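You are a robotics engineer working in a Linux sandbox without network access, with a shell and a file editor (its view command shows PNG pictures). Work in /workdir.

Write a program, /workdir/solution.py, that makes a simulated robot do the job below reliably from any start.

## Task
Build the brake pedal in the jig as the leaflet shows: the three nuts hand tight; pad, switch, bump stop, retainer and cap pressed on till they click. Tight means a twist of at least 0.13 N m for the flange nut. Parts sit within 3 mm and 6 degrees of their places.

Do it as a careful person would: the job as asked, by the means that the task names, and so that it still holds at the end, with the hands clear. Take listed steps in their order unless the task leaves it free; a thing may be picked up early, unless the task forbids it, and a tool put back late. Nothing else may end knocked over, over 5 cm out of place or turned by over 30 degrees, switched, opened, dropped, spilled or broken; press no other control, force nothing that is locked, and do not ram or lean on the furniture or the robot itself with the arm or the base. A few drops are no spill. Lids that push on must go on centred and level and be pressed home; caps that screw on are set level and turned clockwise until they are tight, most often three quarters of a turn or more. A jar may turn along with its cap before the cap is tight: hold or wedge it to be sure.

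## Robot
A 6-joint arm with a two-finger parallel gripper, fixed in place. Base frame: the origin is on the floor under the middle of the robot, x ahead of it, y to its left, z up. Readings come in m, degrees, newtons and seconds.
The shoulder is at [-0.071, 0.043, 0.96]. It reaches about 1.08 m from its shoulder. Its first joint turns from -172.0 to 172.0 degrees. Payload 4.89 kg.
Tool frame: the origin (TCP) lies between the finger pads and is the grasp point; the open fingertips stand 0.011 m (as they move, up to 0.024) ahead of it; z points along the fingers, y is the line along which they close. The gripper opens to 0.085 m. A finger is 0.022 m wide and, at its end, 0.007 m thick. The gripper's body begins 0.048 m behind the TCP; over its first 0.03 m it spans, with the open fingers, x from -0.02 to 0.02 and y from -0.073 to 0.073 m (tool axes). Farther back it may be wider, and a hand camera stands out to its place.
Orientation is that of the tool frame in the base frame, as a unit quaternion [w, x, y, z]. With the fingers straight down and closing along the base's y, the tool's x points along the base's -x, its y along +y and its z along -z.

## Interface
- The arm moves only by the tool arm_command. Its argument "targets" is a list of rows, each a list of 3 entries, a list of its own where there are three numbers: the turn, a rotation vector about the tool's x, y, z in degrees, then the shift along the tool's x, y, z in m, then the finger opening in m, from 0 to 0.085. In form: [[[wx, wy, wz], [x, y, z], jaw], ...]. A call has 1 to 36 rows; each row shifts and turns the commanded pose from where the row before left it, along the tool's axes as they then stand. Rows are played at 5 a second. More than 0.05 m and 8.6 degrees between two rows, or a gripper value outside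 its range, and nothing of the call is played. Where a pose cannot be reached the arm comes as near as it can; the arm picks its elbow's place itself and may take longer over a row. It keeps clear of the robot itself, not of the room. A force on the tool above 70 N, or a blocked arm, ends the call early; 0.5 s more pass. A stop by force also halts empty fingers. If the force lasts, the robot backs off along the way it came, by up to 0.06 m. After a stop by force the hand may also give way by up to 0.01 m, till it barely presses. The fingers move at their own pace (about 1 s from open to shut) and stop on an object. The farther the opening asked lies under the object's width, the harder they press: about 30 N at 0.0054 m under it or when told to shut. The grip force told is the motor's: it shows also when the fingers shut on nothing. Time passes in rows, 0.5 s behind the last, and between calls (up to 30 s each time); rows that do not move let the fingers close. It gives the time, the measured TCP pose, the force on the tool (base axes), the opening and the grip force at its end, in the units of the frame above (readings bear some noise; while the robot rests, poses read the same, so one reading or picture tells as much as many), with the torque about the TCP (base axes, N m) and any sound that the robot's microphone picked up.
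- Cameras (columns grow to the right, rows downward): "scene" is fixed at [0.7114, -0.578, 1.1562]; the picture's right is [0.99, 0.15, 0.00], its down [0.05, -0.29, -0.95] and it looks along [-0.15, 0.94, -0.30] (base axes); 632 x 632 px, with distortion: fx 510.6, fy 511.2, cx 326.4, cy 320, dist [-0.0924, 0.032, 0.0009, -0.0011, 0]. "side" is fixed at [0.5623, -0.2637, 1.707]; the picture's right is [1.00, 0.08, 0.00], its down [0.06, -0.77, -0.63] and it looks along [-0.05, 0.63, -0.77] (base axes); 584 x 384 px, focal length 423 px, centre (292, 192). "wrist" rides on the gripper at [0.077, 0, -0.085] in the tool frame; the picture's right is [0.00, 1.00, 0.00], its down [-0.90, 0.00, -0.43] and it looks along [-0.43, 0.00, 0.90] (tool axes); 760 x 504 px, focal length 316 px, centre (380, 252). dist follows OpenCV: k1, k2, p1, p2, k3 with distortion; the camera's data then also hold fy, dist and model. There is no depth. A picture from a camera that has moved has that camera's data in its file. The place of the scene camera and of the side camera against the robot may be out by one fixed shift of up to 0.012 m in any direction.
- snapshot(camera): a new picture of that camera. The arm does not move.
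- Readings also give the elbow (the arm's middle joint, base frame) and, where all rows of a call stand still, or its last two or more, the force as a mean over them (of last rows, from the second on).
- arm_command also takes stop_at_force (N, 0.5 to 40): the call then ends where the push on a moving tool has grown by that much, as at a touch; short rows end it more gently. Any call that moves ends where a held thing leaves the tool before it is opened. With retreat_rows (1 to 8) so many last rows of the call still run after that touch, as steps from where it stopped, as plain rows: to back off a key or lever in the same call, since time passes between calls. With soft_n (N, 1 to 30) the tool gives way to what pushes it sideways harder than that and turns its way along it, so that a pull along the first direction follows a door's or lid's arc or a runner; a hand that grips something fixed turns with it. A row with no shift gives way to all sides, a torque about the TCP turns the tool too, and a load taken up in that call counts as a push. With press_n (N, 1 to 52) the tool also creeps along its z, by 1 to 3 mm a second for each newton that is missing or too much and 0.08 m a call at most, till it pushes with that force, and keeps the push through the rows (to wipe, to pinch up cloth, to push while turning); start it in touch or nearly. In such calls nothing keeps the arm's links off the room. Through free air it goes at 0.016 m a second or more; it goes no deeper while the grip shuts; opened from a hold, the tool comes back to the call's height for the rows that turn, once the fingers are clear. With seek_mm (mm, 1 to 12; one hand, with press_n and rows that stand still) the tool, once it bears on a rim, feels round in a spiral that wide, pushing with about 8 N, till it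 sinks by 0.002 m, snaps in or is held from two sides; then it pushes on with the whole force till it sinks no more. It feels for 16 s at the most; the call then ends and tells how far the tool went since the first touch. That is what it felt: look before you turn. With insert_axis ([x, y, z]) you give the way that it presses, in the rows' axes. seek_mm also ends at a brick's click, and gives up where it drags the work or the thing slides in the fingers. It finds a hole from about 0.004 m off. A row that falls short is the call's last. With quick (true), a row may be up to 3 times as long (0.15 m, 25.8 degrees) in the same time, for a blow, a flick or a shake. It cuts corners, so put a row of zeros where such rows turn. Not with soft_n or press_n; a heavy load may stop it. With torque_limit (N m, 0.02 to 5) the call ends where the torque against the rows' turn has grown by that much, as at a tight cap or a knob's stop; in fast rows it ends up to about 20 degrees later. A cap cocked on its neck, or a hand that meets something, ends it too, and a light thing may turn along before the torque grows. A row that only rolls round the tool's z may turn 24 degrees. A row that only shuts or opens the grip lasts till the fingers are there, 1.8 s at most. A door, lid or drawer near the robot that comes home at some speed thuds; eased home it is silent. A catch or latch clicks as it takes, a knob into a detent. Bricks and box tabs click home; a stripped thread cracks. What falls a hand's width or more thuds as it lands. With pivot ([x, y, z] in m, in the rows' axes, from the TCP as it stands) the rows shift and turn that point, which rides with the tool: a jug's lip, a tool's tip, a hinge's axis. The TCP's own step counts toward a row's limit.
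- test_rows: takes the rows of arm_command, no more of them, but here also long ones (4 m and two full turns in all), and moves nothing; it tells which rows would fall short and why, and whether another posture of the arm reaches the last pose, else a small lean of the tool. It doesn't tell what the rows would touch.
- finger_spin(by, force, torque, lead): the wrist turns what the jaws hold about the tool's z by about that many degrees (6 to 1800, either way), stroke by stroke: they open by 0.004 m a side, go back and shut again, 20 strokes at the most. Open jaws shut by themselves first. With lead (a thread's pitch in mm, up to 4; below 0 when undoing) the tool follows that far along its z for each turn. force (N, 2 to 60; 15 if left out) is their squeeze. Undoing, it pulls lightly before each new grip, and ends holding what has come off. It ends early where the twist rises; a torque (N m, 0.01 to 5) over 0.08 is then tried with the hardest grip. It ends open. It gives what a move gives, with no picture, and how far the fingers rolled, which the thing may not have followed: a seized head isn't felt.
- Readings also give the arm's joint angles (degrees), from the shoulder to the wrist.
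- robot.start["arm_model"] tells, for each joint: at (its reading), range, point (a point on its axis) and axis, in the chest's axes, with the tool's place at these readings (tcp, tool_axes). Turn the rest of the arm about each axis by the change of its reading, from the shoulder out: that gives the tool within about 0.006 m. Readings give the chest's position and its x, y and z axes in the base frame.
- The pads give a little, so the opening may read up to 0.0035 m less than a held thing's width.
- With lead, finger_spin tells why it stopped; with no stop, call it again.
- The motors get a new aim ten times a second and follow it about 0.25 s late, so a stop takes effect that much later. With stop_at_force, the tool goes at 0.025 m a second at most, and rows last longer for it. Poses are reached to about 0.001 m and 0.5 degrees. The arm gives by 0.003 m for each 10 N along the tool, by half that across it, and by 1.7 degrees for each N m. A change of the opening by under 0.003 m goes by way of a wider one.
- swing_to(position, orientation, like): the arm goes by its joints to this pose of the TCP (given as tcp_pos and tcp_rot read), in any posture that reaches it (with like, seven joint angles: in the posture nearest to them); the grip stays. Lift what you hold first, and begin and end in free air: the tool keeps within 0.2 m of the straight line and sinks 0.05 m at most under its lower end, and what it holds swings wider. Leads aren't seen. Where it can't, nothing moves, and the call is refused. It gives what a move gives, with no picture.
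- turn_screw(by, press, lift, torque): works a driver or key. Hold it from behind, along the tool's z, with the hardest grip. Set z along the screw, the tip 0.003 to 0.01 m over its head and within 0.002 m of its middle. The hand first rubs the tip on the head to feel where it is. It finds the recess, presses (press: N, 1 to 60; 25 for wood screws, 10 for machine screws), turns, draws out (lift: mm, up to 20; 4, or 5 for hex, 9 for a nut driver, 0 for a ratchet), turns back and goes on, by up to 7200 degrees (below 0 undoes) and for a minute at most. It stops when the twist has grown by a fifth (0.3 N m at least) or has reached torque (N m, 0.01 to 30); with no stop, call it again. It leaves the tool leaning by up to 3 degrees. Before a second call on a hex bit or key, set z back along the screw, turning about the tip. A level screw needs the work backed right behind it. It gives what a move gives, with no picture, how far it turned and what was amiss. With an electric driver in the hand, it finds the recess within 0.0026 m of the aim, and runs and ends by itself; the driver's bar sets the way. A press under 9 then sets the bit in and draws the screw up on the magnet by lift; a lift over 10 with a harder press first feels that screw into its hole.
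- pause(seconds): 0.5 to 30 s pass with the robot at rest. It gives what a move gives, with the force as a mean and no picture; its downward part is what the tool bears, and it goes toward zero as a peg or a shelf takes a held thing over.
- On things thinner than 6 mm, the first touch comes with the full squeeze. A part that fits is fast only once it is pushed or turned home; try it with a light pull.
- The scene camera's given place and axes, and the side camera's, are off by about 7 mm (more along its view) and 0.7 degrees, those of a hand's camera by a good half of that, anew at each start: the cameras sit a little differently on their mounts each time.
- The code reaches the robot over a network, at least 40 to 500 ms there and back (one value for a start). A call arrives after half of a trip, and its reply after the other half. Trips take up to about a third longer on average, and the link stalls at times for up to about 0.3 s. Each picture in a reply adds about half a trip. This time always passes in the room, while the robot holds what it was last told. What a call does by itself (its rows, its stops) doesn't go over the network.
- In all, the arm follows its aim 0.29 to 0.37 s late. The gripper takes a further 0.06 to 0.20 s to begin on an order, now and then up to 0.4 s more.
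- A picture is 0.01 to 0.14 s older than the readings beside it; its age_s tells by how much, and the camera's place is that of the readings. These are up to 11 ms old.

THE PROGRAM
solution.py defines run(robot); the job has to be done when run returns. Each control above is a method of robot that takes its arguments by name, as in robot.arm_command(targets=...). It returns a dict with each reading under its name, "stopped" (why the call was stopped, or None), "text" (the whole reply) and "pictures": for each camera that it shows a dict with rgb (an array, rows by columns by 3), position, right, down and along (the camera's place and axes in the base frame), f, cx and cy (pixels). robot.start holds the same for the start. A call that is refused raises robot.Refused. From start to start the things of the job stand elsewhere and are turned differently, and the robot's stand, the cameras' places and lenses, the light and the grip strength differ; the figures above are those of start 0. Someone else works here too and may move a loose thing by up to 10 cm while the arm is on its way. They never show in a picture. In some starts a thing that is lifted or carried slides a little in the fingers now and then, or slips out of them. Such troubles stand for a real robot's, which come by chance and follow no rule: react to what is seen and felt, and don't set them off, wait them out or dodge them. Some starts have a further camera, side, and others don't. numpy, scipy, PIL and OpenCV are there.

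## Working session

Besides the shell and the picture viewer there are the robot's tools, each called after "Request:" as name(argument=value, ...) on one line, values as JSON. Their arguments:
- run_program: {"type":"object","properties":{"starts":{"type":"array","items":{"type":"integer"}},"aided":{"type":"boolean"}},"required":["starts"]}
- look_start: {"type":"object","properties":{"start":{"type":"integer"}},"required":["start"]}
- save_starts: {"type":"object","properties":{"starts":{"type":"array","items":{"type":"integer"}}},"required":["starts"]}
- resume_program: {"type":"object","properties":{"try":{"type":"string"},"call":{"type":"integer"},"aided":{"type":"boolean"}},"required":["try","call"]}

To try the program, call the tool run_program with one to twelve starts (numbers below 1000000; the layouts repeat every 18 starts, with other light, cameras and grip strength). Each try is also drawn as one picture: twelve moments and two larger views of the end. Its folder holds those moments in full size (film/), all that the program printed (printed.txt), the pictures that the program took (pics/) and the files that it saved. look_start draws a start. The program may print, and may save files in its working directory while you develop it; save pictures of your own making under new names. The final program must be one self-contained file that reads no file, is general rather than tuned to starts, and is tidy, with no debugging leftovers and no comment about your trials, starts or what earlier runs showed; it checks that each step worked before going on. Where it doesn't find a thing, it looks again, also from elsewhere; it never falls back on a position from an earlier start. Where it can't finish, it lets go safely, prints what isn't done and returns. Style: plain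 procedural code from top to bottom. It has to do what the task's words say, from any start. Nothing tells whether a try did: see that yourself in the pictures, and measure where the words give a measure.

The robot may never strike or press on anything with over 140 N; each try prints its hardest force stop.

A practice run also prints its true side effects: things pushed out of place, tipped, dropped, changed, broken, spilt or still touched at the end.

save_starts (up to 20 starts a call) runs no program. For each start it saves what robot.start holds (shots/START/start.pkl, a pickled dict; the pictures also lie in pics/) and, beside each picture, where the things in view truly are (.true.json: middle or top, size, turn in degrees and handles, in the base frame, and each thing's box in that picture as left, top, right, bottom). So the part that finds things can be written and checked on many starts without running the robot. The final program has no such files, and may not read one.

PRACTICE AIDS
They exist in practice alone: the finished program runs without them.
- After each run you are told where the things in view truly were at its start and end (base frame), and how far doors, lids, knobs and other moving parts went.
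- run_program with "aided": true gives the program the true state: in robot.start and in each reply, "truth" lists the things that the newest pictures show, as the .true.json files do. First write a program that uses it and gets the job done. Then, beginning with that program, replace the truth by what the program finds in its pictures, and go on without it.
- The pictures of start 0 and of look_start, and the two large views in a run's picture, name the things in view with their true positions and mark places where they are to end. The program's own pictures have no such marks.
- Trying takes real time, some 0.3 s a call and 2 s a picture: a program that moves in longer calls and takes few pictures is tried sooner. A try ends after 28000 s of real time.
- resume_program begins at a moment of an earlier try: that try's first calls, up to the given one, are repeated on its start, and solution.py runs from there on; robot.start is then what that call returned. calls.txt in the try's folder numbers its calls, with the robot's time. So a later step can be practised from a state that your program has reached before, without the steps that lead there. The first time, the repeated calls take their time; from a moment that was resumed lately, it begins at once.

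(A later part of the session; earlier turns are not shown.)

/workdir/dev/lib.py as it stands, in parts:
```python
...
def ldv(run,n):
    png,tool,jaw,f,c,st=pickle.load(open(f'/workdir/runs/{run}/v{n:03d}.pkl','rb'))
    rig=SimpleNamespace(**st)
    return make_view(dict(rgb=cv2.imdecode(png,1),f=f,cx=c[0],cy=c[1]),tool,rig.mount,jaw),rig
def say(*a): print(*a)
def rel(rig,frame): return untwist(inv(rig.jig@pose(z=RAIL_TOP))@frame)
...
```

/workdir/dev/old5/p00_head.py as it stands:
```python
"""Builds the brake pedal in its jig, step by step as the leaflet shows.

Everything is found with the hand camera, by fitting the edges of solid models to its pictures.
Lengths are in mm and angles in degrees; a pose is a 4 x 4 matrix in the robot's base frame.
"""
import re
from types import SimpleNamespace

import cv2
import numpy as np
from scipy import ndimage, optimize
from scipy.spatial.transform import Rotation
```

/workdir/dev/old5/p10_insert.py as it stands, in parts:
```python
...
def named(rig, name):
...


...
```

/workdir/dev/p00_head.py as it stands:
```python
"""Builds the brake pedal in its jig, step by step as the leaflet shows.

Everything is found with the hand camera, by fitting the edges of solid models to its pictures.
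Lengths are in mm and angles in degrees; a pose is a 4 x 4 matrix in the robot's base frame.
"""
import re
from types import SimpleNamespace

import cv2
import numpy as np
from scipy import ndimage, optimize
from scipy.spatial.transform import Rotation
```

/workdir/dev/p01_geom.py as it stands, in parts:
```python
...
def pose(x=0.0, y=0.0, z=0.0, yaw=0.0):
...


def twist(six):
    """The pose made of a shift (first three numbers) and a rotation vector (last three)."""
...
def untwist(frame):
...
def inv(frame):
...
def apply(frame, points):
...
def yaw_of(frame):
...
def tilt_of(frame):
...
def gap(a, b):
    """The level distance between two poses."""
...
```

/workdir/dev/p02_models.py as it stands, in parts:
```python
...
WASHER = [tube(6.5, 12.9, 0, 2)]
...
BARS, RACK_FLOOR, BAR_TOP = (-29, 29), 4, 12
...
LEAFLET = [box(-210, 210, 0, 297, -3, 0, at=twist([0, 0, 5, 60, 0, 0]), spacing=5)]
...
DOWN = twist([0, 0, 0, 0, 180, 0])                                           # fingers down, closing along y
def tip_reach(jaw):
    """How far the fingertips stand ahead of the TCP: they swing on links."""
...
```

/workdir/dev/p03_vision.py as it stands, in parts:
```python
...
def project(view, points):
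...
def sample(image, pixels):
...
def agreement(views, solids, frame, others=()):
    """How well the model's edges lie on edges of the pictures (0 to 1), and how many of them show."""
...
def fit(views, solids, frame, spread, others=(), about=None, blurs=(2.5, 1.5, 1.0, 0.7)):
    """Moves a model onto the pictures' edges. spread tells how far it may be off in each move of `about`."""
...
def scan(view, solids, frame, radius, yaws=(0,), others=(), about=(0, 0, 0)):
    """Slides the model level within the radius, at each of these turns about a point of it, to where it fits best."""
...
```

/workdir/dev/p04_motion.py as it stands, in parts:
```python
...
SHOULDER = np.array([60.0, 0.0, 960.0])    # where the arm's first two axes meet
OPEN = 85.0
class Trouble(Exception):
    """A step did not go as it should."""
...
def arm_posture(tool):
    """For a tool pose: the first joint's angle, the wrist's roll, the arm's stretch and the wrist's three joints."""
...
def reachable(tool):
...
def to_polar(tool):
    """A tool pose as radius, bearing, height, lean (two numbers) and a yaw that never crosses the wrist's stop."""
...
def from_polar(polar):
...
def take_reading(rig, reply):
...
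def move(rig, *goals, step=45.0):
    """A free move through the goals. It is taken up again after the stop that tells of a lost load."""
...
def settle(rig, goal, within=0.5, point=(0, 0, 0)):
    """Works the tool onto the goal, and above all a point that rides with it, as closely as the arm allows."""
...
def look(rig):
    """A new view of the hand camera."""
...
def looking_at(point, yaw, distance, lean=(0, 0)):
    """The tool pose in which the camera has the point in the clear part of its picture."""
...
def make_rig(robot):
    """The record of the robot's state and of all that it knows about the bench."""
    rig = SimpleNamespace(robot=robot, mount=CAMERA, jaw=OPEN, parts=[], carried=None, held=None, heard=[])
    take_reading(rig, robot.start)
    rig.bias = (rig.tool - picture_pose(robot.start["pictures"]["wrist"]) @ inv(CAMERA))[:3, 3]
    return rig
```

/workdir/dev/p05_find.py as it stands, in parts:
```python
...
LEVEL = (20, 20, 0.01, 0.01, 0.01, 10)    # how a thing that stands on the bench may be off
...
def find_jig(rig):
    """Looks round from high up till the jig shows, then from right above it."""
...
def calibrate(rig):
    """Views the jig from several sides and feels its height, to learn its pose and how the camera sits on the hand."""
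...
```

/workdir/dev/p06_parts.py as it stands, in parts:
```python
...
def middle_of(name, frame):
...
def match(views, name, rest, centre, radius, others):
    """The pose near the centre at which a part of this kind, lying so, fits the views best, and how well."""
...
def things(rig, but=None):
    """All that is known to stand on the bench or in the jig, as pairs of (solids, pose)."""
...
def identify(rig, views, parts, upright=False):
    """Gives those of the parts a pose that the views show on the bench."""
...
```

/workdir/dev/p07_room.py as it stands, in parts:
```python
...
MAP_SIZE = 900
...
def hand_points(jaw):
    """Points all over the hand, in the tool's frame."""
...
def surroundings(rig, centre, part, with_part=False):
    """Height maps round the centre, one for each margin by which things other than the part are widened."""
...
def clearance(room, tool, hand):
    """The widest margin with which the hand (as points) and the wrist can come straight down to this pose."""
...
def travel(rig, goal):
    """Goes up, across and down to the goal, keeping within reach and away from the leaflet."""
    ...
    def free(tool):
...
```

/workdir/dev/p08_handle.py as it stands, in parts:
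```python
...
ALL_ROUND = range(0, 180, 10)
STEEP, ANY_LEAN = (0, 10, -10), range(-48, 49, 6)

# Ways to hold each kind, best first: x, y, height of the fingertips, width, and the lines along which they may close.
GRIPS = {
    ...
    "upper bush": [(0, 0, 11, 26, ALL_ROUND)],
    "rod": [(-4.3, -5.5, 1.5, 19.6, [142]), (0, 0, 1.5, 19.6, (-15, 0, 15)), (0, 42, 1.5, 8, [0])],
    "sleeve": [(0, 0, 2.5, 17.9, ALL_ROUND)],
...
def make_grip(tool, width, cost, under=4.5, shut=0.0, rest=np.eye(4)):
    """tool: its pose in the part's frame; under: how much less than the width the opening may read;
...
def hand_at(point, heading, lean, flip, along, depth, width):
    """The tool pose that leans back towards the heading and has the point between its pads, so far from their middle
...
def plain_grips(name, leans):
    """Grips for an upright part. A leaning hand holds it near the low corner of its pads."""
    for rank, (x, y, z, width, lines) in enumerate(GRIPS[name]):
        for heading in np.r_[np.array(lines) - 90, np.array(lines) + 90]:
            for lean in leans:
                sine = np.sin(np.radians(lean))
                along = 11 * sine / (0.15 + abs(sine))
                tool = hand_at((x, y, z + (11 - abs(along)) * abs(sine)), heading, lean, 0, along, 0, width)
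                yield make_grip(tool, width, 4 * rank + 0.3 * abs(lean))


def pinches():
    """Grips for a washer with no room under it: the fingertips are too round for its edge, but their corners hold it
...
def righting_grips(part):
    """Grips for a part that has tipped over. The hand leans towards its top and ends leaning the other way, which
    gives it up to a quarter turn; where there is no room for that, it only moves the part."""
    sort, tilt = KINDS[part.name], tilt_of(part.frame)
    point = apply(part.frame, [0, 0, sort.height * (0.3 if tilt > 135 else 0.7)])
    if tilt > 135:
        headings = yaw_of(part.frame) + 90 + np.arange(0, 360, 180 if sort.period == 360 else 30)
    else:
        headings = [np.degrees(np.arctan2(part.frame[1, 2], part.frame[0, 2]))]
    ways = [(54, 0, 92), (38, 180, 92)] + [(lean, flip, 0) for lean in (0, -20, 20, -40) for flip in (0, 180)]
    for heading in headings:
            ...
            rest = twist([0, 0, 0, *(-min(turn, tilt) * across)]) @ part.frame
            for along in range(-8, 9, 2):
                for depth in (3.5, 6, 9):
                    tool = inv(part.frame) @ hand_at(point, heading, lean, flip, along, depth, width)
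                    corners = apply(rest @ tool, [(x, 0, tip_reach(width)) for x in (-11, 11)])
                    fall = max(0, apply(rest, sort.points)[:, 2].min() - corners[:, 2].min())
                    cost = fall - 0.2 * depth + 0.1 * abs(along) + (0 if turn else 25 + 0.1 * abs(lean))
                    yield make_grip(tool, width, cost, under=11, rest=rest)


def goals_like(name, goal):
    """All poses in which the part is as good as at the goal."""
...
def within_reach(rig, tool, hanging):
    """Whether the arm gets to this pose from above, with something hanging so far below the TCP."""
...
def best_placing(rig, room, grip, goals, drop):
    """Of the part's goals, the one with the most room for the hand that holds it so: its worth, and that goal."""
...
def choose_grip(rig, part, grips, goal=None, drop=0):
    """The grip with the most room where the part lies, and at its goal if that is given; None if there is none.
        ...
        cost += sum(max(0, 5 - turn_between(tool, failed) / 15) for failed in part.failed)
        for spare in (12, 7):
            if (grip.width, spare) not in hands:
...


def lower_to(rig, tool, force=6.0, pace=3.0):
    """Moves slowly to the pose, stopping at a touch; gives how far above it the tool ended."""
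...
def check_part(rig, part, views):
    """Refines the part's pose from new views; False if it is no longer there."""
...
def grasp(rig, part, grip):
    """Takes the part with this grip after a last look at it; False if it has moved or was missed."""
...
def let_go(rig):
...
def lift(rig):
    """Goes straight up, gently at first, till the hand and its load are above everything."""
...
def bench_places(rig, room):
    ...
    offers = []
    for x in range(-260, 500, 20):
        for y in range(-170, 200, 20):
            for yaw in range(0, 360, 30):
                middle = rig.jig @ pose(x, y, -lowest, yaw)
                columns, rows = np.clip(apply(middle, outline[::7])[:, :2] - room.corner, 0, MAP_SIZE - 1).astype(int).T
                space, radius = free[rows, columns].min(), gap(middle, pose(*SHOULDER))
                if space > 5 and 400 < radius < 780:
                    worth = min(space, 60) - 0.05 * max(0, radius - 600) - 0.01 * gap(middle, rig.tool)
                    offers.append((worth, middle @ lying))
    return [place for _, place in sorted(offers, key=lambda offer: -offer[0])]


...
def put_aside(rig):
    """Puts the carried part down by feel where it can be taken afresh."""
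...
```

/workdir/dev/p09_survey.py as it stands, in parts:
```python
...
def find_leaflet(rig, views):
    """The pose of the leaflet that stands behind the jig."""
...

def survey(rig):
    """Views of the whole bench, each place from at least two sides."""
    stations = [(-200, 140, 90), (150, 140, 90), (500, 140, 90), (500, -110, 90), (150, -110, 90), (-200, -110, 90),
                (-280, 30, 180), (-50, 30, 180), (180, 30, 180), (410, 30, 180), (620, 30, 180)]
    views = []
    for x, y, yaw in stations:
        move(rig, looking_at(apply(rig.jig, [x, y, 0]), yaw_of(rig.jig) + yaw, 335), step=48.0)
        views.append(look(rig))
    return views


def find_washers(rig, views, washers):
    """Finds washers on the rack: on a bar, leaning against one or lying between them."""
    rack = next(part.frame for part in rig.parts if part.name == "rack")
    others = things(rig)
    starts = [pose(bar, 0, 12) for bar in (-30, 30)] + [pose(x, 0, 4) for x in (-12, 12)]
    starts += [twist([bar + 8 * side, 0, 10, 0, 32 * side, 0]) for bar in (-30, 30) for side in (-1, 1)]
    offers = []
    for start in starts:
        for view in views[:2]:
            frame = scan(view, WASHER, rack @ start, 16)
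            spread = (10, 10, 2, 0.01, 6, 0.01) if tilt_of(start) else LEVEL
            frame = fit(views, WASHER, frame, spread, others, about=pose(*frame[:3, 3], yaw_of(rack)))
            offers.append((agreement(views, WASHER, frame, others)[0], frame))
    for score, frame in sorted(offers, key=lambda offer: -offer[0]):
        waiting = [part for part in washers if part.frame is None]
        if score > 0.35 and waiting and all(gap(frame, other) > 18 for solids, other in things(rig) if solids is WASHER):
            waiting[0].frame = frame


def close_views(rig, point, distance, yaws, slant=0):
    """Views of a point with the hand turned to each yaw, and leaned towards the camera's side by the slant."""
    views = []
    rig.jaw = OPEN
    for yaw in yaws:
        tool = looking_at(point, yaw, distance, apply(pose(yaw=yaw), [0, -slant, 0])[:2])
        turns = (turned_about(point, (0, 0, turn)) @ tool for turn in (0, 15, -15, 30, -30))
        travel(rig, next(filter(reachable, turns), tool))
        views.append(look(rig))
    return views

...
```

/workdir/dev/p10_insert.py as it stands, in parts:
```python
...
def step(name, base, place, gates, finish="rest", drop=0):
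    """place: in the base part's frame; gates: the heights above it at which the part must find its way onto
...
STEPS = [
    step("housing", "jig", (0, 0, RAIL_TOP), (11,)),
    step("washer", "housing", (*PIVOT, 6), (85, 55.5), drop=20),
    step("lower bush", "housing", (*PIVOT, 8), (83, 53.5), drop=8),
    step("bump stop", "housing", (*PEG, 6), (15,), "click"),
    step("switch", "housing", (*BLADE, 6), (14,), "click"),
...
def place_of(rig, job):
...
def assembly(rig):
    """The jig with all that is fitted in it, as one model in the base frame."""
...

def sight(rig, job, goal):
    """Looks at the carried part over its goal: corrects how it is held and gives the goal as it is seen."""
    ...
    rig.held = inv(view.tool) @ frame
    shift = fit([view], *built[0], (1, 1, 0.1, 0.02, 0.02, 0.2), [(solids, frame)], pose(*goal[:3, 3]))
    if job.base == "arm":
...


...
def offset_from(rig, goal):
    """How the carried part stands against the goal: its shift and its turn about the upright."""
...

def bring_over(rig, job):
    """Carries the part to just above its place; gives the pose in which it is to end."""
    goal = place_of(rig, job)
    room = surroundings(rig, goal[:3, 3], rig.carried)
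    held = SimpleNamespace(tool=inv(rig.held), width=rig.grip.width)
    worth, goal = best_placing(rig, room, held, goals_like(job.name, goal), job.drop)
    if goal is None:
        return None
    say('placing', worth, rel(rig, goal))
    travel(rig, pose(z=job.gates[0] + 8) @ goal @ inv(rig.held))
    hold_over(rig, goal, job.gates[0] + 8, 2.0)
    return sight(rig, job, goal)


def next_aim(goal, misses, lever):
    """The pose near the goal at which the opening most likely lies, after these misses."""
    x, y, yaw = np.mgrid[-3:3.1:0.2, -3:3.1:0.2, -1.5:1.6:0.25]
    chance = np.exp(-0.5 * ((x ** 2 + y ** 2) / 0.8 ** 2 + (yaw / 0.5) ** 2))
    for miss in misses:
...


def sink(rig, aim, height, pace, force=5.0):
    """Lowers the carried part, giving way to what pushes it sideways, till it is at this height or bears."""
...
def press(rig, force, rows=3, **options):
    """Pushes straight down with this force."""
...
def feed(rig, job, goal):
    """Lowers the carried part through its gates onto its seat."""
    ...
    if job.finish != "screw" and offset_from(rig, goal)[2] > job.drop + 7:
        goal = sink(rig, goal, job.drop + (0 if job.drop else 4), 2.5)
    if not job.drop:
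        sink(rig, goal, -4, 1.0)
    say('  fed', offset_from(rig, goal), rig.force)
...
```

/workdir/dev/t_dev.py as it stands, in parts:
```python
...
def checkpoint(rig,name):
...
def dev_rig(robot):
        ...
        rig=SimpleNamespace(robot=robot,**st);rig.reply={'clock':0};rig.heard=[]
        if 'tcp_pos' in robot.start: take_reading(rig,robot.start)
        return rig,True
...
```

```bash
cd /workdir/dev; python - <<'E'
def sub(f,a,b,n=1):
    s=open(f).read();assert s.count(a)>=1,(f,a);open(f,'w').write(s.replace(a,b,n))
sub('p08_handle.py',"        for spare in (12, 7):","        for spare in (7,) if grip.shut else (12, 7):")
s=open('p09_survey.py').read()
a=s.index('def survey(')
s=s[:a]+'''def survey(rig):
    """Views of the whole bench, each place from at least two sides. Every other survey is made from other stations."""
    if rig.surveys % 2:
        stations = [(x, 30, 0) for x in (-300, -110, 80, 270, 460, 640)]
        stations += [(x, y, 90) for y, xs in ((170, (600, 330, 0, -290)), (-80, (-290, 0, 300, 570))) for x in xs]
    else:
        stations = [(x, y, 90) for y, xs in ((140, (-200, 150, 500)), (-110, (500, 150, -200))) for x in xs]
        stations += [(x, 30, 180) for x in (-280, -50, 180, 410, 620)]
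    rig.surveys += 1
    rig.jaw = OPEN
    views = []
    for x, y, yaw in stations:
        travel(rig, looking_at(apply(rig.jig, [x, y, 0]), yaw_of(rig.jig) + yaw, 335))
        views.append(look(rig))
    return views


def close_views(rig, point, distance, yaws, slant=0):
    """Views of a point with the hand turned to each yaw and leaned towards the camera's side by the slant, or as
    nearly so as room and reach allow."""
    room, hand = surroundings(rig, point, None), hand_points(OPEN)
    rig.jaw = OPEN
    views = []
    for yaw in yaws:
        tools = (looking_at(point, yaw + turn, distance + more, apply(pose(yaw=yaw + turn), [0, -slant, 0])[:2])
                 for more in range(0, 250, 30) for turn in (0, 15, -15, 30, -30))
        tool = next((tool for tool in tools if within_reach(rig, tool, 25) and clearance(room, pose(z=-10) @ tool, hand) > 5),
                    None)
        if tool is not None:
            travel(rig, tool)
            views.append(look(rig))
    return views or [look(rig)]


def views_round(rig, point, distance, slant=0):
    return close_views(rig, point, distance, np.degrees(to_polar(pose(*point) @ DOWN)[1]) + np.array([-100, 0, 100]), slant)


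def lost(rig):
    return [part for part in rig.parts if part.frame is None]


def find_washers(rig):
    """Finds washers in the rack: on a bar, leaning against one or lying between them."""
    rack = named(rig, "rack")
    if rack.frame is None:
        return
    views = close_views(rig, rack.frame[:3, 3], 200, yaw_of(rig.jig) + np.array([180, 90, 0]))
    if not check_part(rig, rack, views):
        rack.seen, rack.frame = rack.frame[:3, 3], None
        return
    starts = [(pose(x, 0, BAR_TOP), 5) for x in BARS] + [(pose(z=RACK_FLOOR), 13)]
    for tilt in (-34, -29, -24, 24, 29, 34):
        sine, cosine = np.sin(np.radians(tilt)), np.cos(np.radians(tilt))
        out = np.sign(tilt) * (4 + ((BAR_TOP - RACK_FLOOR) / abs(sine) - 12.9) * cosine)
        starts += [(twist([x + out, 0, RACK_FLOOR + 12.9 * abs(sine), 0, tilt, 0]), 1.5) for x in BARS]
    others, offers = things(rig), []
    for start, play_room in starts:
        for y in (-12, 0, 12):
            frame = scan(views[0], WASHER, rack.frame @ pose(y=y) @ start, max(8, play_room))
            frame = fit(views, WASHER, frame, LEVEL[:5] + (0,), others)
            if abs((inv(rack.frame) @ frame)[0, 3] - start[0, 3]) < play_room:
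                offers.append((agreement(views, WASHER, frame, others)[0], frame))
    for score, frame in sorted(offers, key=lambda offer: -offer[0]):
        waiting = [part for part in lost(rig) if part.name == "washer"]
        if score > 0.4 and waiting and all(gap(frame, other) > 18 for solids, other in things(rig) if solids is WASHER):
            say('washer', untwist(inv(rack.frame) @ frame), score)
            waiting[0].frame = frame


def examine(rig, part):
    """Looks closely at a part that may have tipped over, to tell how it lies."""
    centre = middle_of(part.name, part.frame)
    views, others = views_round(rig, centre, 160, 15), things(rig, part)
    offers = [match(views, part.name, rest, (*centre[:2], rig.jig[2, 3]), 10, others) for rest in KINDS[part.name].rests]
    say('examined', part.name, [(round(tilt_of(f)), round(s, 2)) for f, s in offers])
    frame, score = max(offers, key=lambda offer: offer[1])
    part.frame = frame if score > 0.3 else None


def look_again(rig, part):
    """Looks for a part that is not where it was: round its last place first, then all over the bench."""
    for search in range(3):
        if part.name == "washer":
            find_washers(rig)
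        missing = lost(rig)
        if part.frame is None and (search or part.seen is not None):
            views = survey(rig) if search else views_round(rig, np.r_[part.seen[:2], rig.jig[2, 3]], 260)
            identify(rig, views, missing)
        for found in missing:
            if found.frame is not None and len(KINDS[found.name].rests) > 1:
                examine(rig, found)
        if part.frame is not None:
            return


def prepare(rig):
    """Finds the jig, the leaflet and the parts."""
    rig.jig, overview = find_jig(rig)
    views = calibrate(rig)
    rig.leaflet = find_leaflet(rig, [overview])
    views += survey(rig)
    rig.leaflet = fit(views, LEAFLET, rig.leaflet, LEVEL, blurs=(4, 2.5, 1.5))
    rig.parts = [SimpleNamespace(name=name, frame=None, seen=None, fitted=False, failed=[])
                 for name in KINDS for _ in range(KINDS[name].count)]
    identify(rig, views, [part for part in rig.parts if part.name != "washer"], upright=True)
    find_washers(rig)
'''
open('p09_survey.py','w').write(s)
sub('p04_motion.py',"held=None, heard=[])","held=None, heard=[],\n                          surveys=0)")

s=open('p10_insert.py').read()
a=s.index('def sight(');b=s.index('    shift = fit([view], *built[0]')
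s=s[:a]+'''def pose_in_hand(rig, view, others):
    """Where a view shows the carried part, which may have slid or turned in the fingers, and how clearly."""
    solids, expected = KINDS[rig.carried.name].solids, view.tool @ rig.held
    pads = view.tool @ pose(z=tip_reach(rig.grip.width) - 6)

    def trial(start, handicap):
        frame = fit([view], solids, start, (1, 0.3, 1.0 if handicap else 0.6, 1, 2, 2), others, pads)
        return frame, agreement([view], solids, frame, others)[0] - handicap

    offers = [trial(expected, 0)] + [trial(pose(z=-slide) @ expected, 0.05) for slide in (2.5, 5, 7.5, 10, 13, 16)]
    frame, score = max(offers, key=lambda offer: offer[1])
    if KINDS[rig.carried.name].period == 360 and score < 0.6:
        turns = [(0, 0, 3), (0, 0, -3), (0, 3, 0), (0, -3, 0), (0, 7, 0), (0, -7, 0)]
        offers += [trial(pads @ twist([0, 0, 0, *turn]) @ inv(pads) @ frame, 0.05) for turn in turns]
    return max(offers, key=lambda offer: offer[1])


def sight(rig, job, goal):
    """Looks at the carried part over its goal: corrects how it is held and gives the goal as it is seen.
    Gives None if the part sits too badly in the fingers for this step."""
    view, solids, built = look(rig), KINDS[rig.carried.name].solids, [(assembly(rig), np.eye(4))]
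    frame, score = pose_in_hand(rig, view, built)
    slid = apply(inv(view.tool), frame[:3, 3])[2] - inv(rig.grip.tool)[2, 3]
    say('  held moved', untwist(inv(view.tool) @ frame @ inv(rig.held)), (score, slid))
    if score < 0.3:
        return None
    rig.held = inv(view.tool) @ frame
    if slid > 3 and job.finish != "rest":
        return None
'''+s[b:]
a=s.index('def bring_over(');b=s.index('def next_aim(')
s=s[:a]+'''def bring_over(rig, job):
    """Carries the part to just above its place; gives the pose in which it is to end, or None if it cannot go on."""
    goal = place_of(rig, job)
    room = surroundings(rig, goal[:3, 3], rig.carried)
    held = SimpleNamespace(tool=inv(rig.held), width=rig.grip.width)
    worth, goal = best_placing(rig, room, held, goals_like(job.name, goal), job.drop)
    if goal is None:
        return None
    say('placing', worth, rel(rig, goal))
    tool = pose(z=job.gates[0] + 8) @ goal @ inv(rig.held)
    travel(rig, pose(z=14) @ tool)
    lower_to(rig, tool, 5.0, 4.0)
    if rig.stopped:
        move(rig, pose(z=6) @ rig.tool)
    return sight(rig, job, goal)


'''+s[b:]
a=s.index('    if not job.drop:\n        sink(rig, goal, -4')
s=s[:a]+'''    if job.drop:
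        return True
    sink(rig, goal, -4, 1.0)
    if job.finish == "rest" and offset_from(rig, goal)[2] > 1.5:
        press(rig, 8, 5)
    say('  fed', offset_from(rig, goal), rig.force)
    return job.finish != "rest" or offset_from(rig, goal)[2] < 2.5
'''
s=s.replace('''        goal = sink(rig, goal, job.drop + (0 if job.drop else 4), 2.5)
''','''        goal = sink(rig, goal, job.drop or 4, 2.5)
''')
open('p10_insert.py','w').write(s)
E
cat > p11_build.py <<'E'


# ---------------------------------------------------------------- the steps

def face_pad(rig, pad):
    """Tells the pad's back from its front by the bench that shows between its lips; False if the pad is gone."""
    views = close_views(rig, pad.frame[:3, 3], 190, yaw_of(pad.frame) + np.array([90, 270]), 22)
    if not check_part(rig, pad, views):
        return False

    def brightness(frame):
        floor = apply(frame, [(x, y, 0) for x in range(-16, 17, 4) for y in (2, 3.5, 5)])
        view = max(views, key=lambda view: apply(inv(frame), view.camera[:3, 3])[1])
        return np.median(sample(view.image, project(view, floor)[None]))

    flipped = pad.frame @ pose(0, 0.8, 0, 180)
    say('pad', brightness(pad.frame), brightness(flipped))
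    pad.frame = max(pad.frame, flipped, key=brightness)
    return True


def next_part(rig, job):
    """The loose part for this step that lies nearest to its place, after a search if one has gone missing."""
    parts = [part for part in rig.parts if part.name == job.name and not part.fitted]
    missing = [part for part in parts if part.frame is None]
    if missing:
        look_again(rig, missing[0])
    known = [part for part in parts if part.frame is not None]
    if not known:
        raise Trouble(f"the {job.name} was not found")
    return min(known, key=lambda part: gap(part.frame, place_of(rig, job)))


def plan_grip(rig, job, part):
    """A grip for the part, and whether it suits the part's place. If not, it serves to put the part aside."""
    if part.name != "washer" and tilt_of(part.frame) > 20:
        return choose_grip(rig, part, righting_grips(part)), False
    leans = (0,) if job.finish == "screw" else ANY_LEAN if part.name == "housing" else STEEP
    grip = choose_grip(rig, part, plain_grips(part.name, leans), place_of(rig, job), job.drop)
    if grip:
        return grip, True
    return choose_grip(rig, part, pinches() if part.name == "washer" else plain_grips(part.name, ANY_LEAN)), False


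def fetch(rig, job):
    """Picks up a part in a grip that suits its place. One that lies awkwardly is first put where it lies better."""
    for _ in range(10):
        part = next_part(rig, job)
        part.seen = middle_of(part.name, part.frame)
        say('part at', rel(rig, part.frame), tilt_of(part.frame))
        if part.name == "pad" and tilt_of(part.frame) < 20 and not face_pad(rig, part):
            part.frame = None
            continue
        grip, suits = plan_grip(rig, job, part)
        if grip is None:
            say('NO GRIP')
            part.frame = None
            continue
        say('grip', suits, {a: b for a, b in vars(grip).items() if a not in ('tool', 'rest')}, yaw_of(grip.tool), tilt_of(part.frame @ grip.tool @ DOWN))
        if not grasp(rig, part, grip):
            say('MISSED')
            part.failed.append(part.frame @ grip.tool)
            part.frame = None
            continue
        say('held', rig.width, rig.reply['grip_force'])
        lift(rig)
        if suits:
            return part
        put_aside(rig)
    raise Trouble(f"the {job.name} could not be picked up")


def insert(rig, job):
    """Brings the carried part into its place and gives its pose there; None if it had to be put aside."""
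    for _ in range(3):
        goal = bring_over(rig, job)
        if goal is not None and feed(rig, job, goal):
            return goal
        say('FEED FAILED')
        lift(rig)
        if goal is None:
            break
    part = rig.carried
    put_aside(rig)
    part.frame = None
    return None


def clicked(rig):
    return [sound for sound in rig.heard if sound in ("snap", "pop")][-1:] == ["snap"]


def press_on_top(rig, part, goal):
    """Presses on the top of a part with the shut fingers till it clicks."""
    top = goal @ pose(0, 0, KINDS[part.name].height + tip_reach(0))
    room, hand = surroundings(rig, top[:3, 3], part), hand_points(0)
    tools = [top @ pose(yaw=yaw) @ DOWN for yaw in range(0, 360, 15)]
    tool = max(tools, key=lambda tool: reachable(tool) * (2 + clearance(room, tool, hand) - abs(arm_posture(tool)[1]) / 180))
    rig.jaw = 0.0
    travel(rig, pose(z=22) @ tool)
    settle(rig, pose(z=22) @ tool, 1.0)
    lower_to(rig, pose(z=-4) @ tool, 5.0, 1.5)
    for force in (20, 35, 50):
        if rig.stopped and not clicked(rig):
            press(rig, force, 6)
    say('top press', rig.tool[2, 3] - tool[2, 3], rig.heard)
    lift(rig)


def click_home(rig, part, goal):
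    """Presses the carried part on, in the grip and if need be from above; tells whether it clicked."""
    for force in (12, 17, 22):
        if not clicked(rig):
            press(rig, force, 5)
            say('pressed', force, offset_from(rig, goal), rig.heard)
    let_go(rig)
    lift(rig)
    if not clicked(rig):
        press_on_top(rig, part, goal)
    return clicked(rig)


def tighten(rig, goal):
    """Spins the nut down its thread; tells whether it came tight on its seat."""
    rig.carried = None
    for _ in range(9):
        stopped = take_reading(rig, rig.robot.finger_spin(by=1800, lead=1.5, torque=0.25))["stopped"]
        say('spun', offset_from(rig, goal), stopped)
        if stopped:
            break
    tight = "torque" in str(stopped) and offset_from(rig, goal)[2] < 5.5
    rig.jaw = rig.width
    lift(rig)
    return tight


def in_place(rig, part, goal):
    """Whether the part shows at its goal: from where the hand is, or else from round about."""
    solids, others = KINDS[part.name].solids, things(rig, part)

    def shows(views):
        seen = fit(views, solids, goal, (1, 1, 1, 1, 1, 2), others)
        say('IN PLACE', part.name, untwist(inv(goal) @ seen), agreement(views, solids, seen, others))
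        return np.linalg.norm(seen[:3, 3] - goal[:3, 3]) < 3 and agreement(views, solids, seen, others)[0] > 0.3

    return shows([look(rig)]) or shows(views_round(rig, middle_of(part.name, goal), 190))


def do_step(rig, job):
    """Does one step of the leaflet, beginning anew if the part slips away or does not end in its place."""
    for _ in range(5):
        try:
            part = fetch(rig, job)
            rig.heard = []
            goal = insert(rig, job)
            if goal is None:
                continue
            if job.finish == "click":
                fast = click_home(rig, part, goal)
            elif job.finish == "screw":
                fast = tighten(rig, goal)
            else:
                fast = True
                let_go(rig)
                lift(rig)
        except Slipped:
            say('SLIPPED', rel(rig, rig.tool))
            rig.carried.seen = (rig.tool @ rig.held)[:3, 3]
            let_go(rig)
            lift(rig)
            checkpoint(rig, f'slip{NCALL[0]}')
            continue
        part.frame = place_of(rig, job) if job.base == "arm" else goal
        if in_place(rig, part, goal):
            if not fast:
                raise Trouble(f"the {job.name} is in its place but not fast")
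            part.fitted = True
            return
        part.frame = None
    raise Trouble(f"the {job.name} could not be fitted")


def withdraw(rig):
    """Puts down what the hand still holds and takes the hand well clear of the work."""
    lift(rig)
    if rig.carried:
        put_aside(rig)
    polar = to_polar(rig.tool)
    move(rig, pose(z=40) @ rig.tool, from_polar([480, polar[1], 1120, 0, 0, polar[5]]))
E
cat > t_c.py <<'E'
def run(robot):
    global VERBOSE
    rig,resumed=dev_rig(robot)
    try:
        if not resumed:
            prepare(rig)
            say('missing',[p.name for p in rig.parts if p.frame is None])
            checkpoint(rig,'prepared')
        VERBOSE=True
        for k in range(sum(p.fitted for p in rig.parts),LAST):
            say('=== STEP',k,STEPS[k].name)
            do_step(rig,STEPS[k]);checkpoint(rig,f'done{k}')
        withdraw(rig)
        print('ALL DONE')
    except Exception as e:
        say(traceback.format_exc());print('FAILED',sum(p.fitted for p in rig.parts),repr(e)[:150]);look(rig)
LAST=20
E
python - <<'E'
s=open('/workdir/dev/t_dev.py').read()
s=s.replace("        if 'tcp_pos' in robot.start:","        rig.__dict__.setdefault('surveys',1)\n        for p in rig.parts: p.__dict__.setdefault('failed',[]);p.__dict__.setdefault('seen',None)\n        if 'tcp_pos' in robot.start:")
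open('/workdir/dev/t_dev.py','w').write(s)
s=open('/workdir/dev/lib.py').read()
s=s.replace("    rig=SimpleNamespace(**st)\n","    rig=SimpleNamespace(**st)\n    for p in rig.parts: p.__dict__.setdefault('failed',[])\n")
s+='''
def ldcp(run,name):
    st,call,n=pickle.load(open(f'/workdir/runs/{run}/cp_{name}.pkl','rb'));rig=SimpleNamespace(**st)
    for p in rig.parts: p.__dict__.setdefault('failed',[])
    return rig,n
'''
open('/workdir/dev/lib.py','w').write(s)
E
cat > e9.py <<'E'
from lib import *
import re
rig,_=ldcp('027_start2','done6')
job=STEPS[7];goal=place_of(rig,job);room=surroundings(rig,goal[:3,3],named(rig,'rod'))
for lean in (0,10,-10):
  row=[]
  for g in plain_grips('rod',(lean,)):
    hand=np.vstack([hand_points(g.width),hand_points(g.width+6)])
    row.append((round(yaw_of(g.tool)),clearance(room,goal@g.tool,hand)))
  print(lean,row)
# washers
import p09_dummy if False else None
E
sed -i '$d' e9.py; cat >> e9.py <<'E'
for s in (0,1,2,5,6,7,8,9,11,17):
    rig,n=ldcp(f'027_start{s}','prepared')
    vs=[ldv(f'027_start{s}',k)[0] for k in (n-2,n-1,n)]
    close_views=lambda *a:vs
    for p in rig.parts:
        if p.name=='washer': p.frame=None
    t=time.time();print('start',s);find_washers(rig);print('  t',round(time.time()-t,1))
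    for p in rig.parts:
        if p.name=='washer' and abs(p.frame[2,3]-rig.jig[2,3]-12)>0.3 or p.name=='washer' and tilt_of(p.frame)>5 or p.name=='housing':
            job=STEPS[1 if p.name=='washer' else 0]
            if p.name=='washer': h=named(rig,'housing');old=h.frame;h.frame=place_of(rig,STEPS[0])
            t=time.time();g,su=plan_grip(rig,job,p)
            print('  ',p.name,su,g and (g.width,g.cost,g.margin,round(yaw_of(g.tool)),round(tilt_of(p.frame@g.tool@DOWN))),round(time.time()-t,1))
            if p.name=='washer': h.frame=old
E
python e9.py
```

```text
0 [(-128, 1.5), (52, 1.5), (75, 0), (90, 0), (105, 0), (-105, 0), (-90, 0), (-75, 0), (90, 0), (-90, 0)]
10 [(-128, 1.5), (52, 0.5), (75, 0), (90, 0), (105, 0), (-105, 0), (-90, 0), (-75, 0), (90, 0), (-90, 0)]
-10 [(-128, 0.5), (52, 1.5), (75, 0), (90, 0), (105, 0), (-105, 0), (-90, 0), (-75, 0), (90, 0), (-90, 0)]
start 0Traceback (most recent call last):
  File "/workdir/dev/e9.py", line 18, in <module>
    t=time.time();print('start',s);find_washers(rig);print('  t',round(time.time()-t,1))
                                   ~~~~~~~~~~~~^^^^^
  File "/workdir/dev/p09_survey.py", line 74, in find_washers
    views = close_views(rig, rack.frame[:3, 3], 200, yaw_of(rig.jig) + np.array([180, 90, 0]))
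  File "/workdir/dev/p09_survey.py", line 56, in close_views
    travel(rig, tool)
    ~~~~~~^^^^^^^^^^^
  File "/workdir/dev/p07_room.py", line 92, in travel
    move(rig, *stops, goal, step=35.0 if rig.carried else 48.0)
    ~~~~^^^^^^^^^^^^^^^^^^^^^^^^^^^^^^^^^^^^^^^^^^^^^^^^^^^^^^^
  File "/workdir/dev/p04_motion.py", line 118, in move
    stopped = play(rig, frames)
  File "/workdir/dev/p04_motion.py", line 104, in play
    stopped = take_reading(rig, rig.robot.arm_command(targets=rows[first:first + 36], **options))["stopped"]
                                ^^^^^^^^^
AttributeError: 'types.SimpleNamespace' object has no attribute 'robot'
```

```bash
cd /workdir/dev; cat > e10.py <<'E'
from lib import *
import lib
lib.MARGINS=(0.5,1.5,2.5,3.5,4.5,5.5,6.5,8)
rig,_=ldcp('027_start2','done6')
job=STEPS[7];goal=place_of(rig,job);room=surroundings(rig,goal[:3,3],named(rig,'rod'))
for d in (22,25,28,30,33,36,40,45):
  r=np.radians(d);smin=max(0,11-(9.8*np.cos(r)-5.2)/np.sin(r))
  row=[]
  for z in (1.5,):
   for lean in (0,6,-6,12,-12):
    for h in (90-d,-90-d):
      tool=hand_at((-smin*np.sin(r),-smin*np.cos(r),z+11*abs(np.sin(np.radians(lean)))),h,lean,0,0,0,19.6)
      row.append(clearance(room,goal@tool,np.vstack([hand_points(19.6),hand_points(25.6)])))
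  print(d,round(smin,1),row)
E
python e10.py; sed -i 's/close_views=lambda/import lib;lib.close_views=lambda/' e9.py; python e9.py | tail -n +4
```

```text
22 0.6 [0, 0, 3.5, 0, 0, 3.5, 5.5, 0, 0, 5.5]
25 2.3 [0, 0, 3.5, 0, 0, 3.5, 5.5, 0, 0, 5.5]
28 3.6 [0.5, 0.5, 4.5, 0, 0, 4.5, 5.5, 0, 0, 5.5]
30 4.4 [1.5, 1.5, 5.5, 0, 0, 5.5, 5.5, 0, 0, 5.5]
33 5.5 [2.5, 2.5, 5.5, 0, 0, 5.5, 5.5, 0, 0, 5.5]
36 6.4 [2.5, 2.5, 5.5, 0, 0, 5.5, 5.5, 0, 0, 5.5]
40 7.4 [1.5, 1.5, 4.5, 0, 0, 4.5, 5.5, 0, 0, 5.5]
45 8.6 [0, 0, 1.5, 0, 0, 1.5, 5.5, 0, 0, 5.5]
start 0
washer [-29.06  -0.11  12.     0.    -0.    -0.  ] 0.7182940056687799
washer [28.38 10.26 12.   -0.   -0.    0.  ] 0.6533740298939081
  t 1.9
   housing True (6.7, 0.0, 8, 180, 0) 1.0
start 1
washer [-29.11  -0.03  12.     0.    -0.    -0.  ] 0.668294529849481
washer [26.53  5.23 12.   -0.    0.    0.  ] 0.5806066777260027
  t 1.8
   housing False (9.6, 16.6, 8, 110, 42) 0.3
start 2
washer [-29.15  -0.18  12.     0.    -0.    -0.  ] 0.7033975568378316
washer [26.91 -1.87 12.   -0.    0.    0.  ] 0.6418143749793401
  t 1.7
   housing True (6.7, 0.0, 8, 0, 0) 1.6
start 5
washer [27.52  5.65 12.    0.    0.   -0.  ] 0.6698312959335835
washer [-25.84   1.39  12.     0.    -0.    -0.  ] 0.6380633783653316
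  t 1.8
   housing True (6.7, 1.7999999999999998, 8, 0, 6) 0.8
start 6
washer [32.33 -8.41 12.   -0.   -0.   -0.  ] 0.7449152047527683
washer [-30.92  -3.2   12.     0.    -0.    -0.  ] 0.7128899512099524
  t 1.7
   housing True (6.7, 3.5999999999999996, 8, 0, 12) 0.7
start 7
washer [28.7  -5.97 12.    0.    0.    0.  ] 0.7375834347110867
washer [-23.25   8.15  11.21   0.    34.     0.  ] 0.6717827874115879
  t 1.8
   housing True (9.6, 11.2, 8, -60, 24) 0.4
   washer True (25.8, 3.0, 1.5, 0, 24) 0.1
start 8
washer [-30.82  -2.38  12.     0.    -0.    -0.  ] 0.7272832151765001
washer [ 22.94   4.44  11.21   0.   -34.    -0.  ] 0.6670821460195804
  t 1.8
   housing True (6.7, 0.0, 8, 180, 0) 1.4
   washer True (25.8, 3.0, 1.5, 0, 44) 0.1
start 9
washer [-26.95  -4.4   12.     0.    -0.     0.  ] 0.741835537516754
washer [29.09 -0.12 12.   -0.   -0.   -0.  ] 0.6511900833656298
  t 1.9
   housing True (6.7, 5.3999999999999995, 8, 0, 18) 0.3
start 11
washer [27.9   3.35 12.   -0.   -0.    0.  ] 0.7240653292578677
washer [-32.26   2.67  12.     0.    -0.    -0.  ] 0.6962882686352656
  t 1.8
   housing True (6.7, 0.0, 8, 0, 0) 0.8
start 17
washer [-10.02  -2.44   4.    -0.     0.    -0.  ] 0.7770307956845923
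washer [36.02 -4.51 10.25  0.   29.    0.  ] 0.5742499696358615
  t 1.7
   housing True (6.7, 0.0, 8, 180, 0) 2.0
   washer False (25.8, 0, 8, 10, 40) 0.2
   washer True (25.8, 3.0, 1.5, 0, 39) 0.1
```

```bash
cd /workdir/dev; python - <<'E'
def sub(f,a,b,n=1):
    s=open(f).read();assert s.count(a)>=1,(f,a);open(f,'w').write(s.replace(a,b,n))
sub('p08_handle.py','''        for heading in np.r_[np.array(lines) - 90, np.array(lines) + 90]:
            for lean in leans:
                sine = np.sin(np.radians(lean))
                along = 11 * sine / (0.15 + abs(sine))
                tool = hand_at((x, y, z + (11 - abs(along)) * abs(sine)), heading, lean, 0, along, 0, width)
                yield make_grip(tool, width, 4 * rank + 0.3 * abs(lean))
''','''        for line, lean, flip in product(lines, leans, (0, 180)):
            sine = np.sin(np.radians(lean))
            along = 11 * sine / (0.15 + abs(sine))
            point = (x, y, z + (11 - abs(along)) * abs(sine))
            tool = hand_at(point, line - 90, lean, flip, -along if flip else along, 0, width)
            yield make_grip(tool, width, 4 * rank + 0.3 * abs(lean))
''')
sub('p08_handle.py','''[(-4.3, -5.5, 1.5, 19.6, [142]), (0, 0, 1.5, 19.6, (-15, 0, 15)), (0, 42, 1.5, 8, [0])]''','''[(0, 0, 1.5, 19.6, (150, 165, 180, 195)), (0, 42, 1.5, 8, [0])]''')
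sub('p08_handle.py','''STEEP, ANY_LEAN = (0, 10, -10), range(-48, 49, 6)
''','''STEEP, ANY_LEAN = (0, 10, -10), range(-48, 49, 6)
LEANS = {"housing": ANY_LEAN, "washer": [0], "nut": [0], "rod": [10]}    # for fitting a part, if not STEEP
''')
sub('p08_handle.py','''            for along in range(-8, 9, 2):
                for depth in (3.5, 6, 9):
                    tool = inv(part.frame) @ hand_at(point, heading, lean, flip, along, depth, width)
                    corners = apply(rest @ tool, [(x, 0, tip_reach(width)) for x in (-11, 11)])
                    fall = max(0, apply(rest, sort.points)[:, 2].min() - corners[:, 2].min())
                    cost = fall - 0.2 * depth + 0.1 * abs(along) + (0 if turn else 25 + 0.1 * abs(lean))
                    yield make_grip(tool, width, cost, under=11, rest=rest)
''','''            for along, depth in product(range(-8, 9, 2), (3.5, 6, 9)):
                tool = inv(part.frame) @ hand_at(point, heading, lean, flip, along, depth, width)
                corners = apply(rest @ tool, [(x, 0, tip_reach(width)) for x in (-11, 11)])
                fall = max(0, apply(rest, sort.points)[:, 2].min() - corners[:, 2].min())
                cost = fall - 0.2 * depth + 0.1 * abs(along) + (0 if turn else 25 + 0.1 * abs(lean))
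                yield make_grip(tool, width, cost, under=11, rest=rest)
''')
sub('p08_handle.py','''    for x in range(-260, 500, 20):
        for y in range(-170, 200, 20):
            for yaw in range(0, 360, 30):
                middle = rig.jig @ pose(x, y, -lowest, yaw)
                columns, rows = np.clip(apply(middle, outline[::7])[:, :2] - room.corner, 0, MAP_SIZE - 1).astype(int).T
                space, radius = free[rows, columns].min(), gap(middle, pose(*SHOULDER))
                if space > 5 and 400 < radius < 780:
                    worth = min(space, 60) - 0.05 * max(0, radius - 600) - 0.01 * gap(middle, rig.tool)
                    offers.append((worth, middle @ lying))
''','''    for x, y, yaw in product(range(-260, 500, 20), range(-170, 200, 20), range(0, 360, 30)):
        middle = rig.jig @ pose(x, y, -lowest, yaw)
        columns, rows = np.clip(apply(middle, outline[::7])[:, :2] - room.corner, 0, MAP_SIZE - 1).astype(int).T
        space, radius = free[rows, columns].min(), gap(middle, pose(*SHOULDER))
        if space > 5 and 400 < radius < 780:
            offers.append((min(space, 60) - 0.05 * max(0, radius - 600) - 0.01 * gap(middle, rig.tool), middle @ lying))
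''')
sub('p00_head.py','import re\n','import re\nfrom itertools import product\n')
sub('p11_build.py','''    if part.name != "washer" and tilt_of(part.frame) > 20:
        return choose_grip(rig, part, righting_grips(part)), False
    leans = (0,) if job.finish == "screw" else ANY_LEAN if part.name == "housing" else STEEP
    grip = choose_grip(rig, part, plain_grips(part.name, leans), place_of(rig, job), job.drop)
    if grip:
        return grip, True
    return choose_grip(rig, part, pinches() if part.name == "washer" else plain_grips(part.name, ANY_LEAN)), False
''','''    upright = tilt_of(part.frame) < 15
    if upright:
        grip = choose_grip(rig, part, plain_grips(part.name, LEANS.get(part.name, STEEP)), place_of(rig, job), job.drop)
        if grip:
            return grip, True
    grips = pinches() if part.name == "washer" else plain_grips(part.name, ANY_LEAN) if upright else righting_grips(part)
    return choose_grip(rig, part, grips), False
''')
sub('p11_build.py','tilt_of(part.frame) < 20 and not','tilt_of(part.frame) < 15 and not')
sub('p09_survey.py','for tilt in (-34, -29, -24, 24, 29, 34):','for tilt in np.r_[-35:-22:3, 23:36:3]:')
E
sed -i 's/for s in (0,1,2,5,6,7,8,9,11,17)/for s in (7,8,17)/' e9.py; python e9.py; grep -h -A2 "STEP 0" ../runs/027_start*/log.txt | grep grip | cut -c1-150
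cat > e11.py <<'E'
# in-hand fit on all sight views of a run, with and without a pretended slide
from lib import *
import re
for s in sys.argv[2:]:
    run=f'{sys.argv[1]}_start{s}';L=open(f'/workdir/runs/{run}/log.txt').read().split('\n');out=[]
    for i,l in enumerate(L):
        if 'held moved' in l:
            n=int(L[i-1].split()[-1]);v,rig=ldv(run,n);built=[(assembly(rig),np.eye(4))];t=time.time()
            f,sc=pose_in_hand(rig,v,built);d=untwist(inv(v.tool)@f@inv(rig.held));dz=(f-v.tool@rig.held)[2,3];t=time.time()-t
            rig.held=inv(v.tool)@pose(z=6)@v.tool@rig.held
            f2,sc2=pose_in_hand(rig,v,built);e=np.linalg.norm((f2-f)[:3,3])
            out.append(f'{rig.carried.name[:6]}:{sc:.2f}'+(f' dz{dz:.1f}' if abs(dz)>1.2 else '')+(f' r{d[3:].round(0)}' if np.abs(d[3:]).max()>2 else '')+(f' E{e:.1f}' if e>0.7 else ''))
    print(s,' | '.join(out),flush=True)
E
time python e11.py 027 0 2 6 11
```

```text
0 [(-120, 5), (60, 5), (-105, 0), (75, 0), (-90, 0), (90, 0), (-75, 0), (105, 0), (90, 0), (-90, 0)]
10 [(-120, 5), (60, 5), (-105, 0), (75, 0), (-90, 0), (90, 0), (-75, 0), (105, 0), (90, 0), (-90, 0)]
-10 [(-120, 1.5), (60, 1.5), (-105, 0), (75, 0), (-90, 0), (90, 0), (-75, 0), (105, 0), (90, 0), (-90, 0)]
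start 7
washer [28.7  -5.97 12.    0.    0.    0.  ] 0.7375834347110867
washer [-23.28   8.13  10.84   0.    32.     0.  ] 0.6848885255876955
  t 2.1
   housing True (9.6, 11.2, 8, -60, 24) 0.4
   washer False (25.8, 0, 1.5, 0, 8) 0.0
start 8
washer [-30.82  -2.38  12.     0.    -0.    -0.  ] 0.7272832151765001
washer [ 22.94   4.43  10.84   0.   -32.    -0.  ] 0.6697883810992977
  t 2.4
   housing True (6.7, 0.0, 8, 180, 0) 1.2
   washer False (25.8, 0, 1.5, 180, 8) 0.0
start 17
washer [-10.02  -2.44   4.    -0.     0.    -0.  ] 0.7770307956845923
washer [36.02 -4.51 10.25  0.   29.    0.  ] 0.5742499696358615
  t 2.4
   housing True (6.7, 0.0, 8, 180, 0) 1.9
   washer False (25.8, 0, 8, 10, 40) 0.1
   washer False (25.8, 0, 3, 0, 11) 0.0
[46 437s] grip True {'width': 6.7, 'lean': 0, 'rank': 0, 'opening': 18.7, 'margin': 8} 180.0
[46 336s] grip False {'width': 9.6, 'lean': 42, 'rank': 1, 'opening': 21.6, 'margin': 8} 110.0
[46 387s] grip True {'width': 6.7, 'lean': 0, 'rank': 0, 'opening': 18.7, 'margin': 8} -0.0
[46 427s] grip True {'width': 6.7, 'lean': 0, 'rank': 0, 'opening': 18.7, 'margin': 8} 180.0
[46 396s] grip True {'width': 6.7, 'lean': 0, 'rank': 0, 'opening': 18.7, 'margin': 8} -0.0
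[46 468s] grip True {'width': 6.7, 'lean': 6, 'rank': 0, 'opening': 18.7, 'margin': 8} -0.0
[46 436s] grip True {'width': 6.7, 'lean': 12, 'rank': 0, 'opening': 18.7, 'margin': 8} -0.0
[46 426s] grip True {'width': 9.6, 'lean': 24, 'rank': 1, 'opening': 21.6, 'margin': 8} -60.0
[46 469s] grip True {'width': 6.7, 'lean': 0, 'rank': 0, 'opening': 18.7, 'margin': 8} 180.0
[46 429s] grip True {'width': 6.7, 'lean': 18, 'rank': 0, 'opening': 18.7, 'margin': 8} -0.0
0 housin:0.71 | washer:0.65 E1.4 | lower :0.68 E0.9 | bump s:0.81 E1.2 | switch:0.68 | arm:0.69 E0.7 | upper :0.76 E0.9 | rod:0.47 r[-0. -2.  4.] | rod:0.26 r[ 0. -0.  5.] E6.1 | rod:0.33 r[-0. -8.  2.] E6.4 | rod:0.52 r[ 0. -1.  8.] | rod:0.48 r[ 0. -9. -2.] E1.4 | rod:0.51 r[ -0. -10.  -1.] E6.7 | rod:0.56 r[ 0. -1.  8.] E1.2 | rod:0.44 r[-0. -9. -2.] E1.1 | rod:0.44 r[ 0. -9. -1.] E1.1 | rod:0.54 r[-0. -1.  7.] E1.2 | rod:0.50 r[ -0. -10.   4.] | rod:0.51 r[ -0. -10.   1.] E2.8
2 housin:0.73 | housin:0.73 | washer:0.71 E1.0 | lower :0.67 E2.1 | bump s:0.75 E1.0 | switch:0.68 E1.9 | arm:0.69 | upper :0.77 E0.9 | rod:0.56 r[ 0. -2.  2.] E1.2 | rod:0.47 r[-0. 10.  1.] E4.1 | rod:0.56 r[-0.  9.  1.] E0.8 | sleeve:0.61 E0.8 | retain:0.60 E3.0 | spacer:0.71 E0.7 | spacer:0.82 | spring:0.55 | washer:0.64 E1.1 | cover:0.72 | nut:0.64 E0.8 | nut:0.57 E0.8 | nut:0.61 E0.8 | pad:0.65 | cap:0.58 E2.8
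6 housin:0.66 | washer:0.60 E1.0 | lower :0.66 | bump s:0.75 | switch:0.67 E0.9 | arm:0.67 E1.4 | upper :0.79 E0.9 | rod:0.39 | rod:0.26 dz-16.7 r[ 2. -3.  3.] E22.7 | rod:0.28 dz-11.9 r[ 1. -2.  4.] E18.0 | rod:0.54 r[-0. -1.  5.] | rod:0.40 r[ 0. -1. -5.] E1.1 | rod:0.36 r[ 0. -9. -1.] E1.1 | rod:0.47 E1.2 | rod:0.45 E1.0 | rod:0.45 E1.6 | rod:0.54 r[-0. -1.  5.] E1.0 | sleeve:0.63 | retain:0.68 E0.8 | spacer:0.73 | spacer:0.71 E0.8 | spring:0.57 E1.7 | washer:0.69 E1.0 | cover:0.71 | nut:0.63 E0.9 | nut:0.62 E0.7
11 housin:0.64 dz-11.7 | housin:0.66 dz-11.6 | housin:0.65 dz-10.8 | housin:0.27 dz-1.5 r[-1. -6.  1.] E6.1 | washer:0.61 E1.2 | lower :0.63 E0.7 | bump s:0.70 E1.0 | switch:0.65 E0.7 | arm:0.71 | upper :0.72 E0.9 | rod:0.54 dz-1.8 r[-0.  0.  3.] E2.5 | rod:0.29 dz-11.0 r[ 0. -1.  5.] E17.3 | rod:0.22 dz-14.9 r[-0. -9.  1.] E21.4 | rod:0.46 | rod:0.31 dz-4.4 r[-0.  2.  2.] E0.8 | rod:0.40 r[ 0. -9. -0.] E1.0 | rod:0.43 r[-0. -1. -5.] E0.7 | rod:0.38 r[-0. -9.  0.] E1.2 | rod:0.42 r[ -0. -10.  -0.] E3.4 | rod:0.48 r[ 0. -1.  6.] E0.9 | rod:0.37 r[ -0. -10.   0.] E1.0 | rod:0.41 r[ 0. -9. -0.] E0.7
real	0m44.740s
user	0m44.576s
sys	0m0.248s
```

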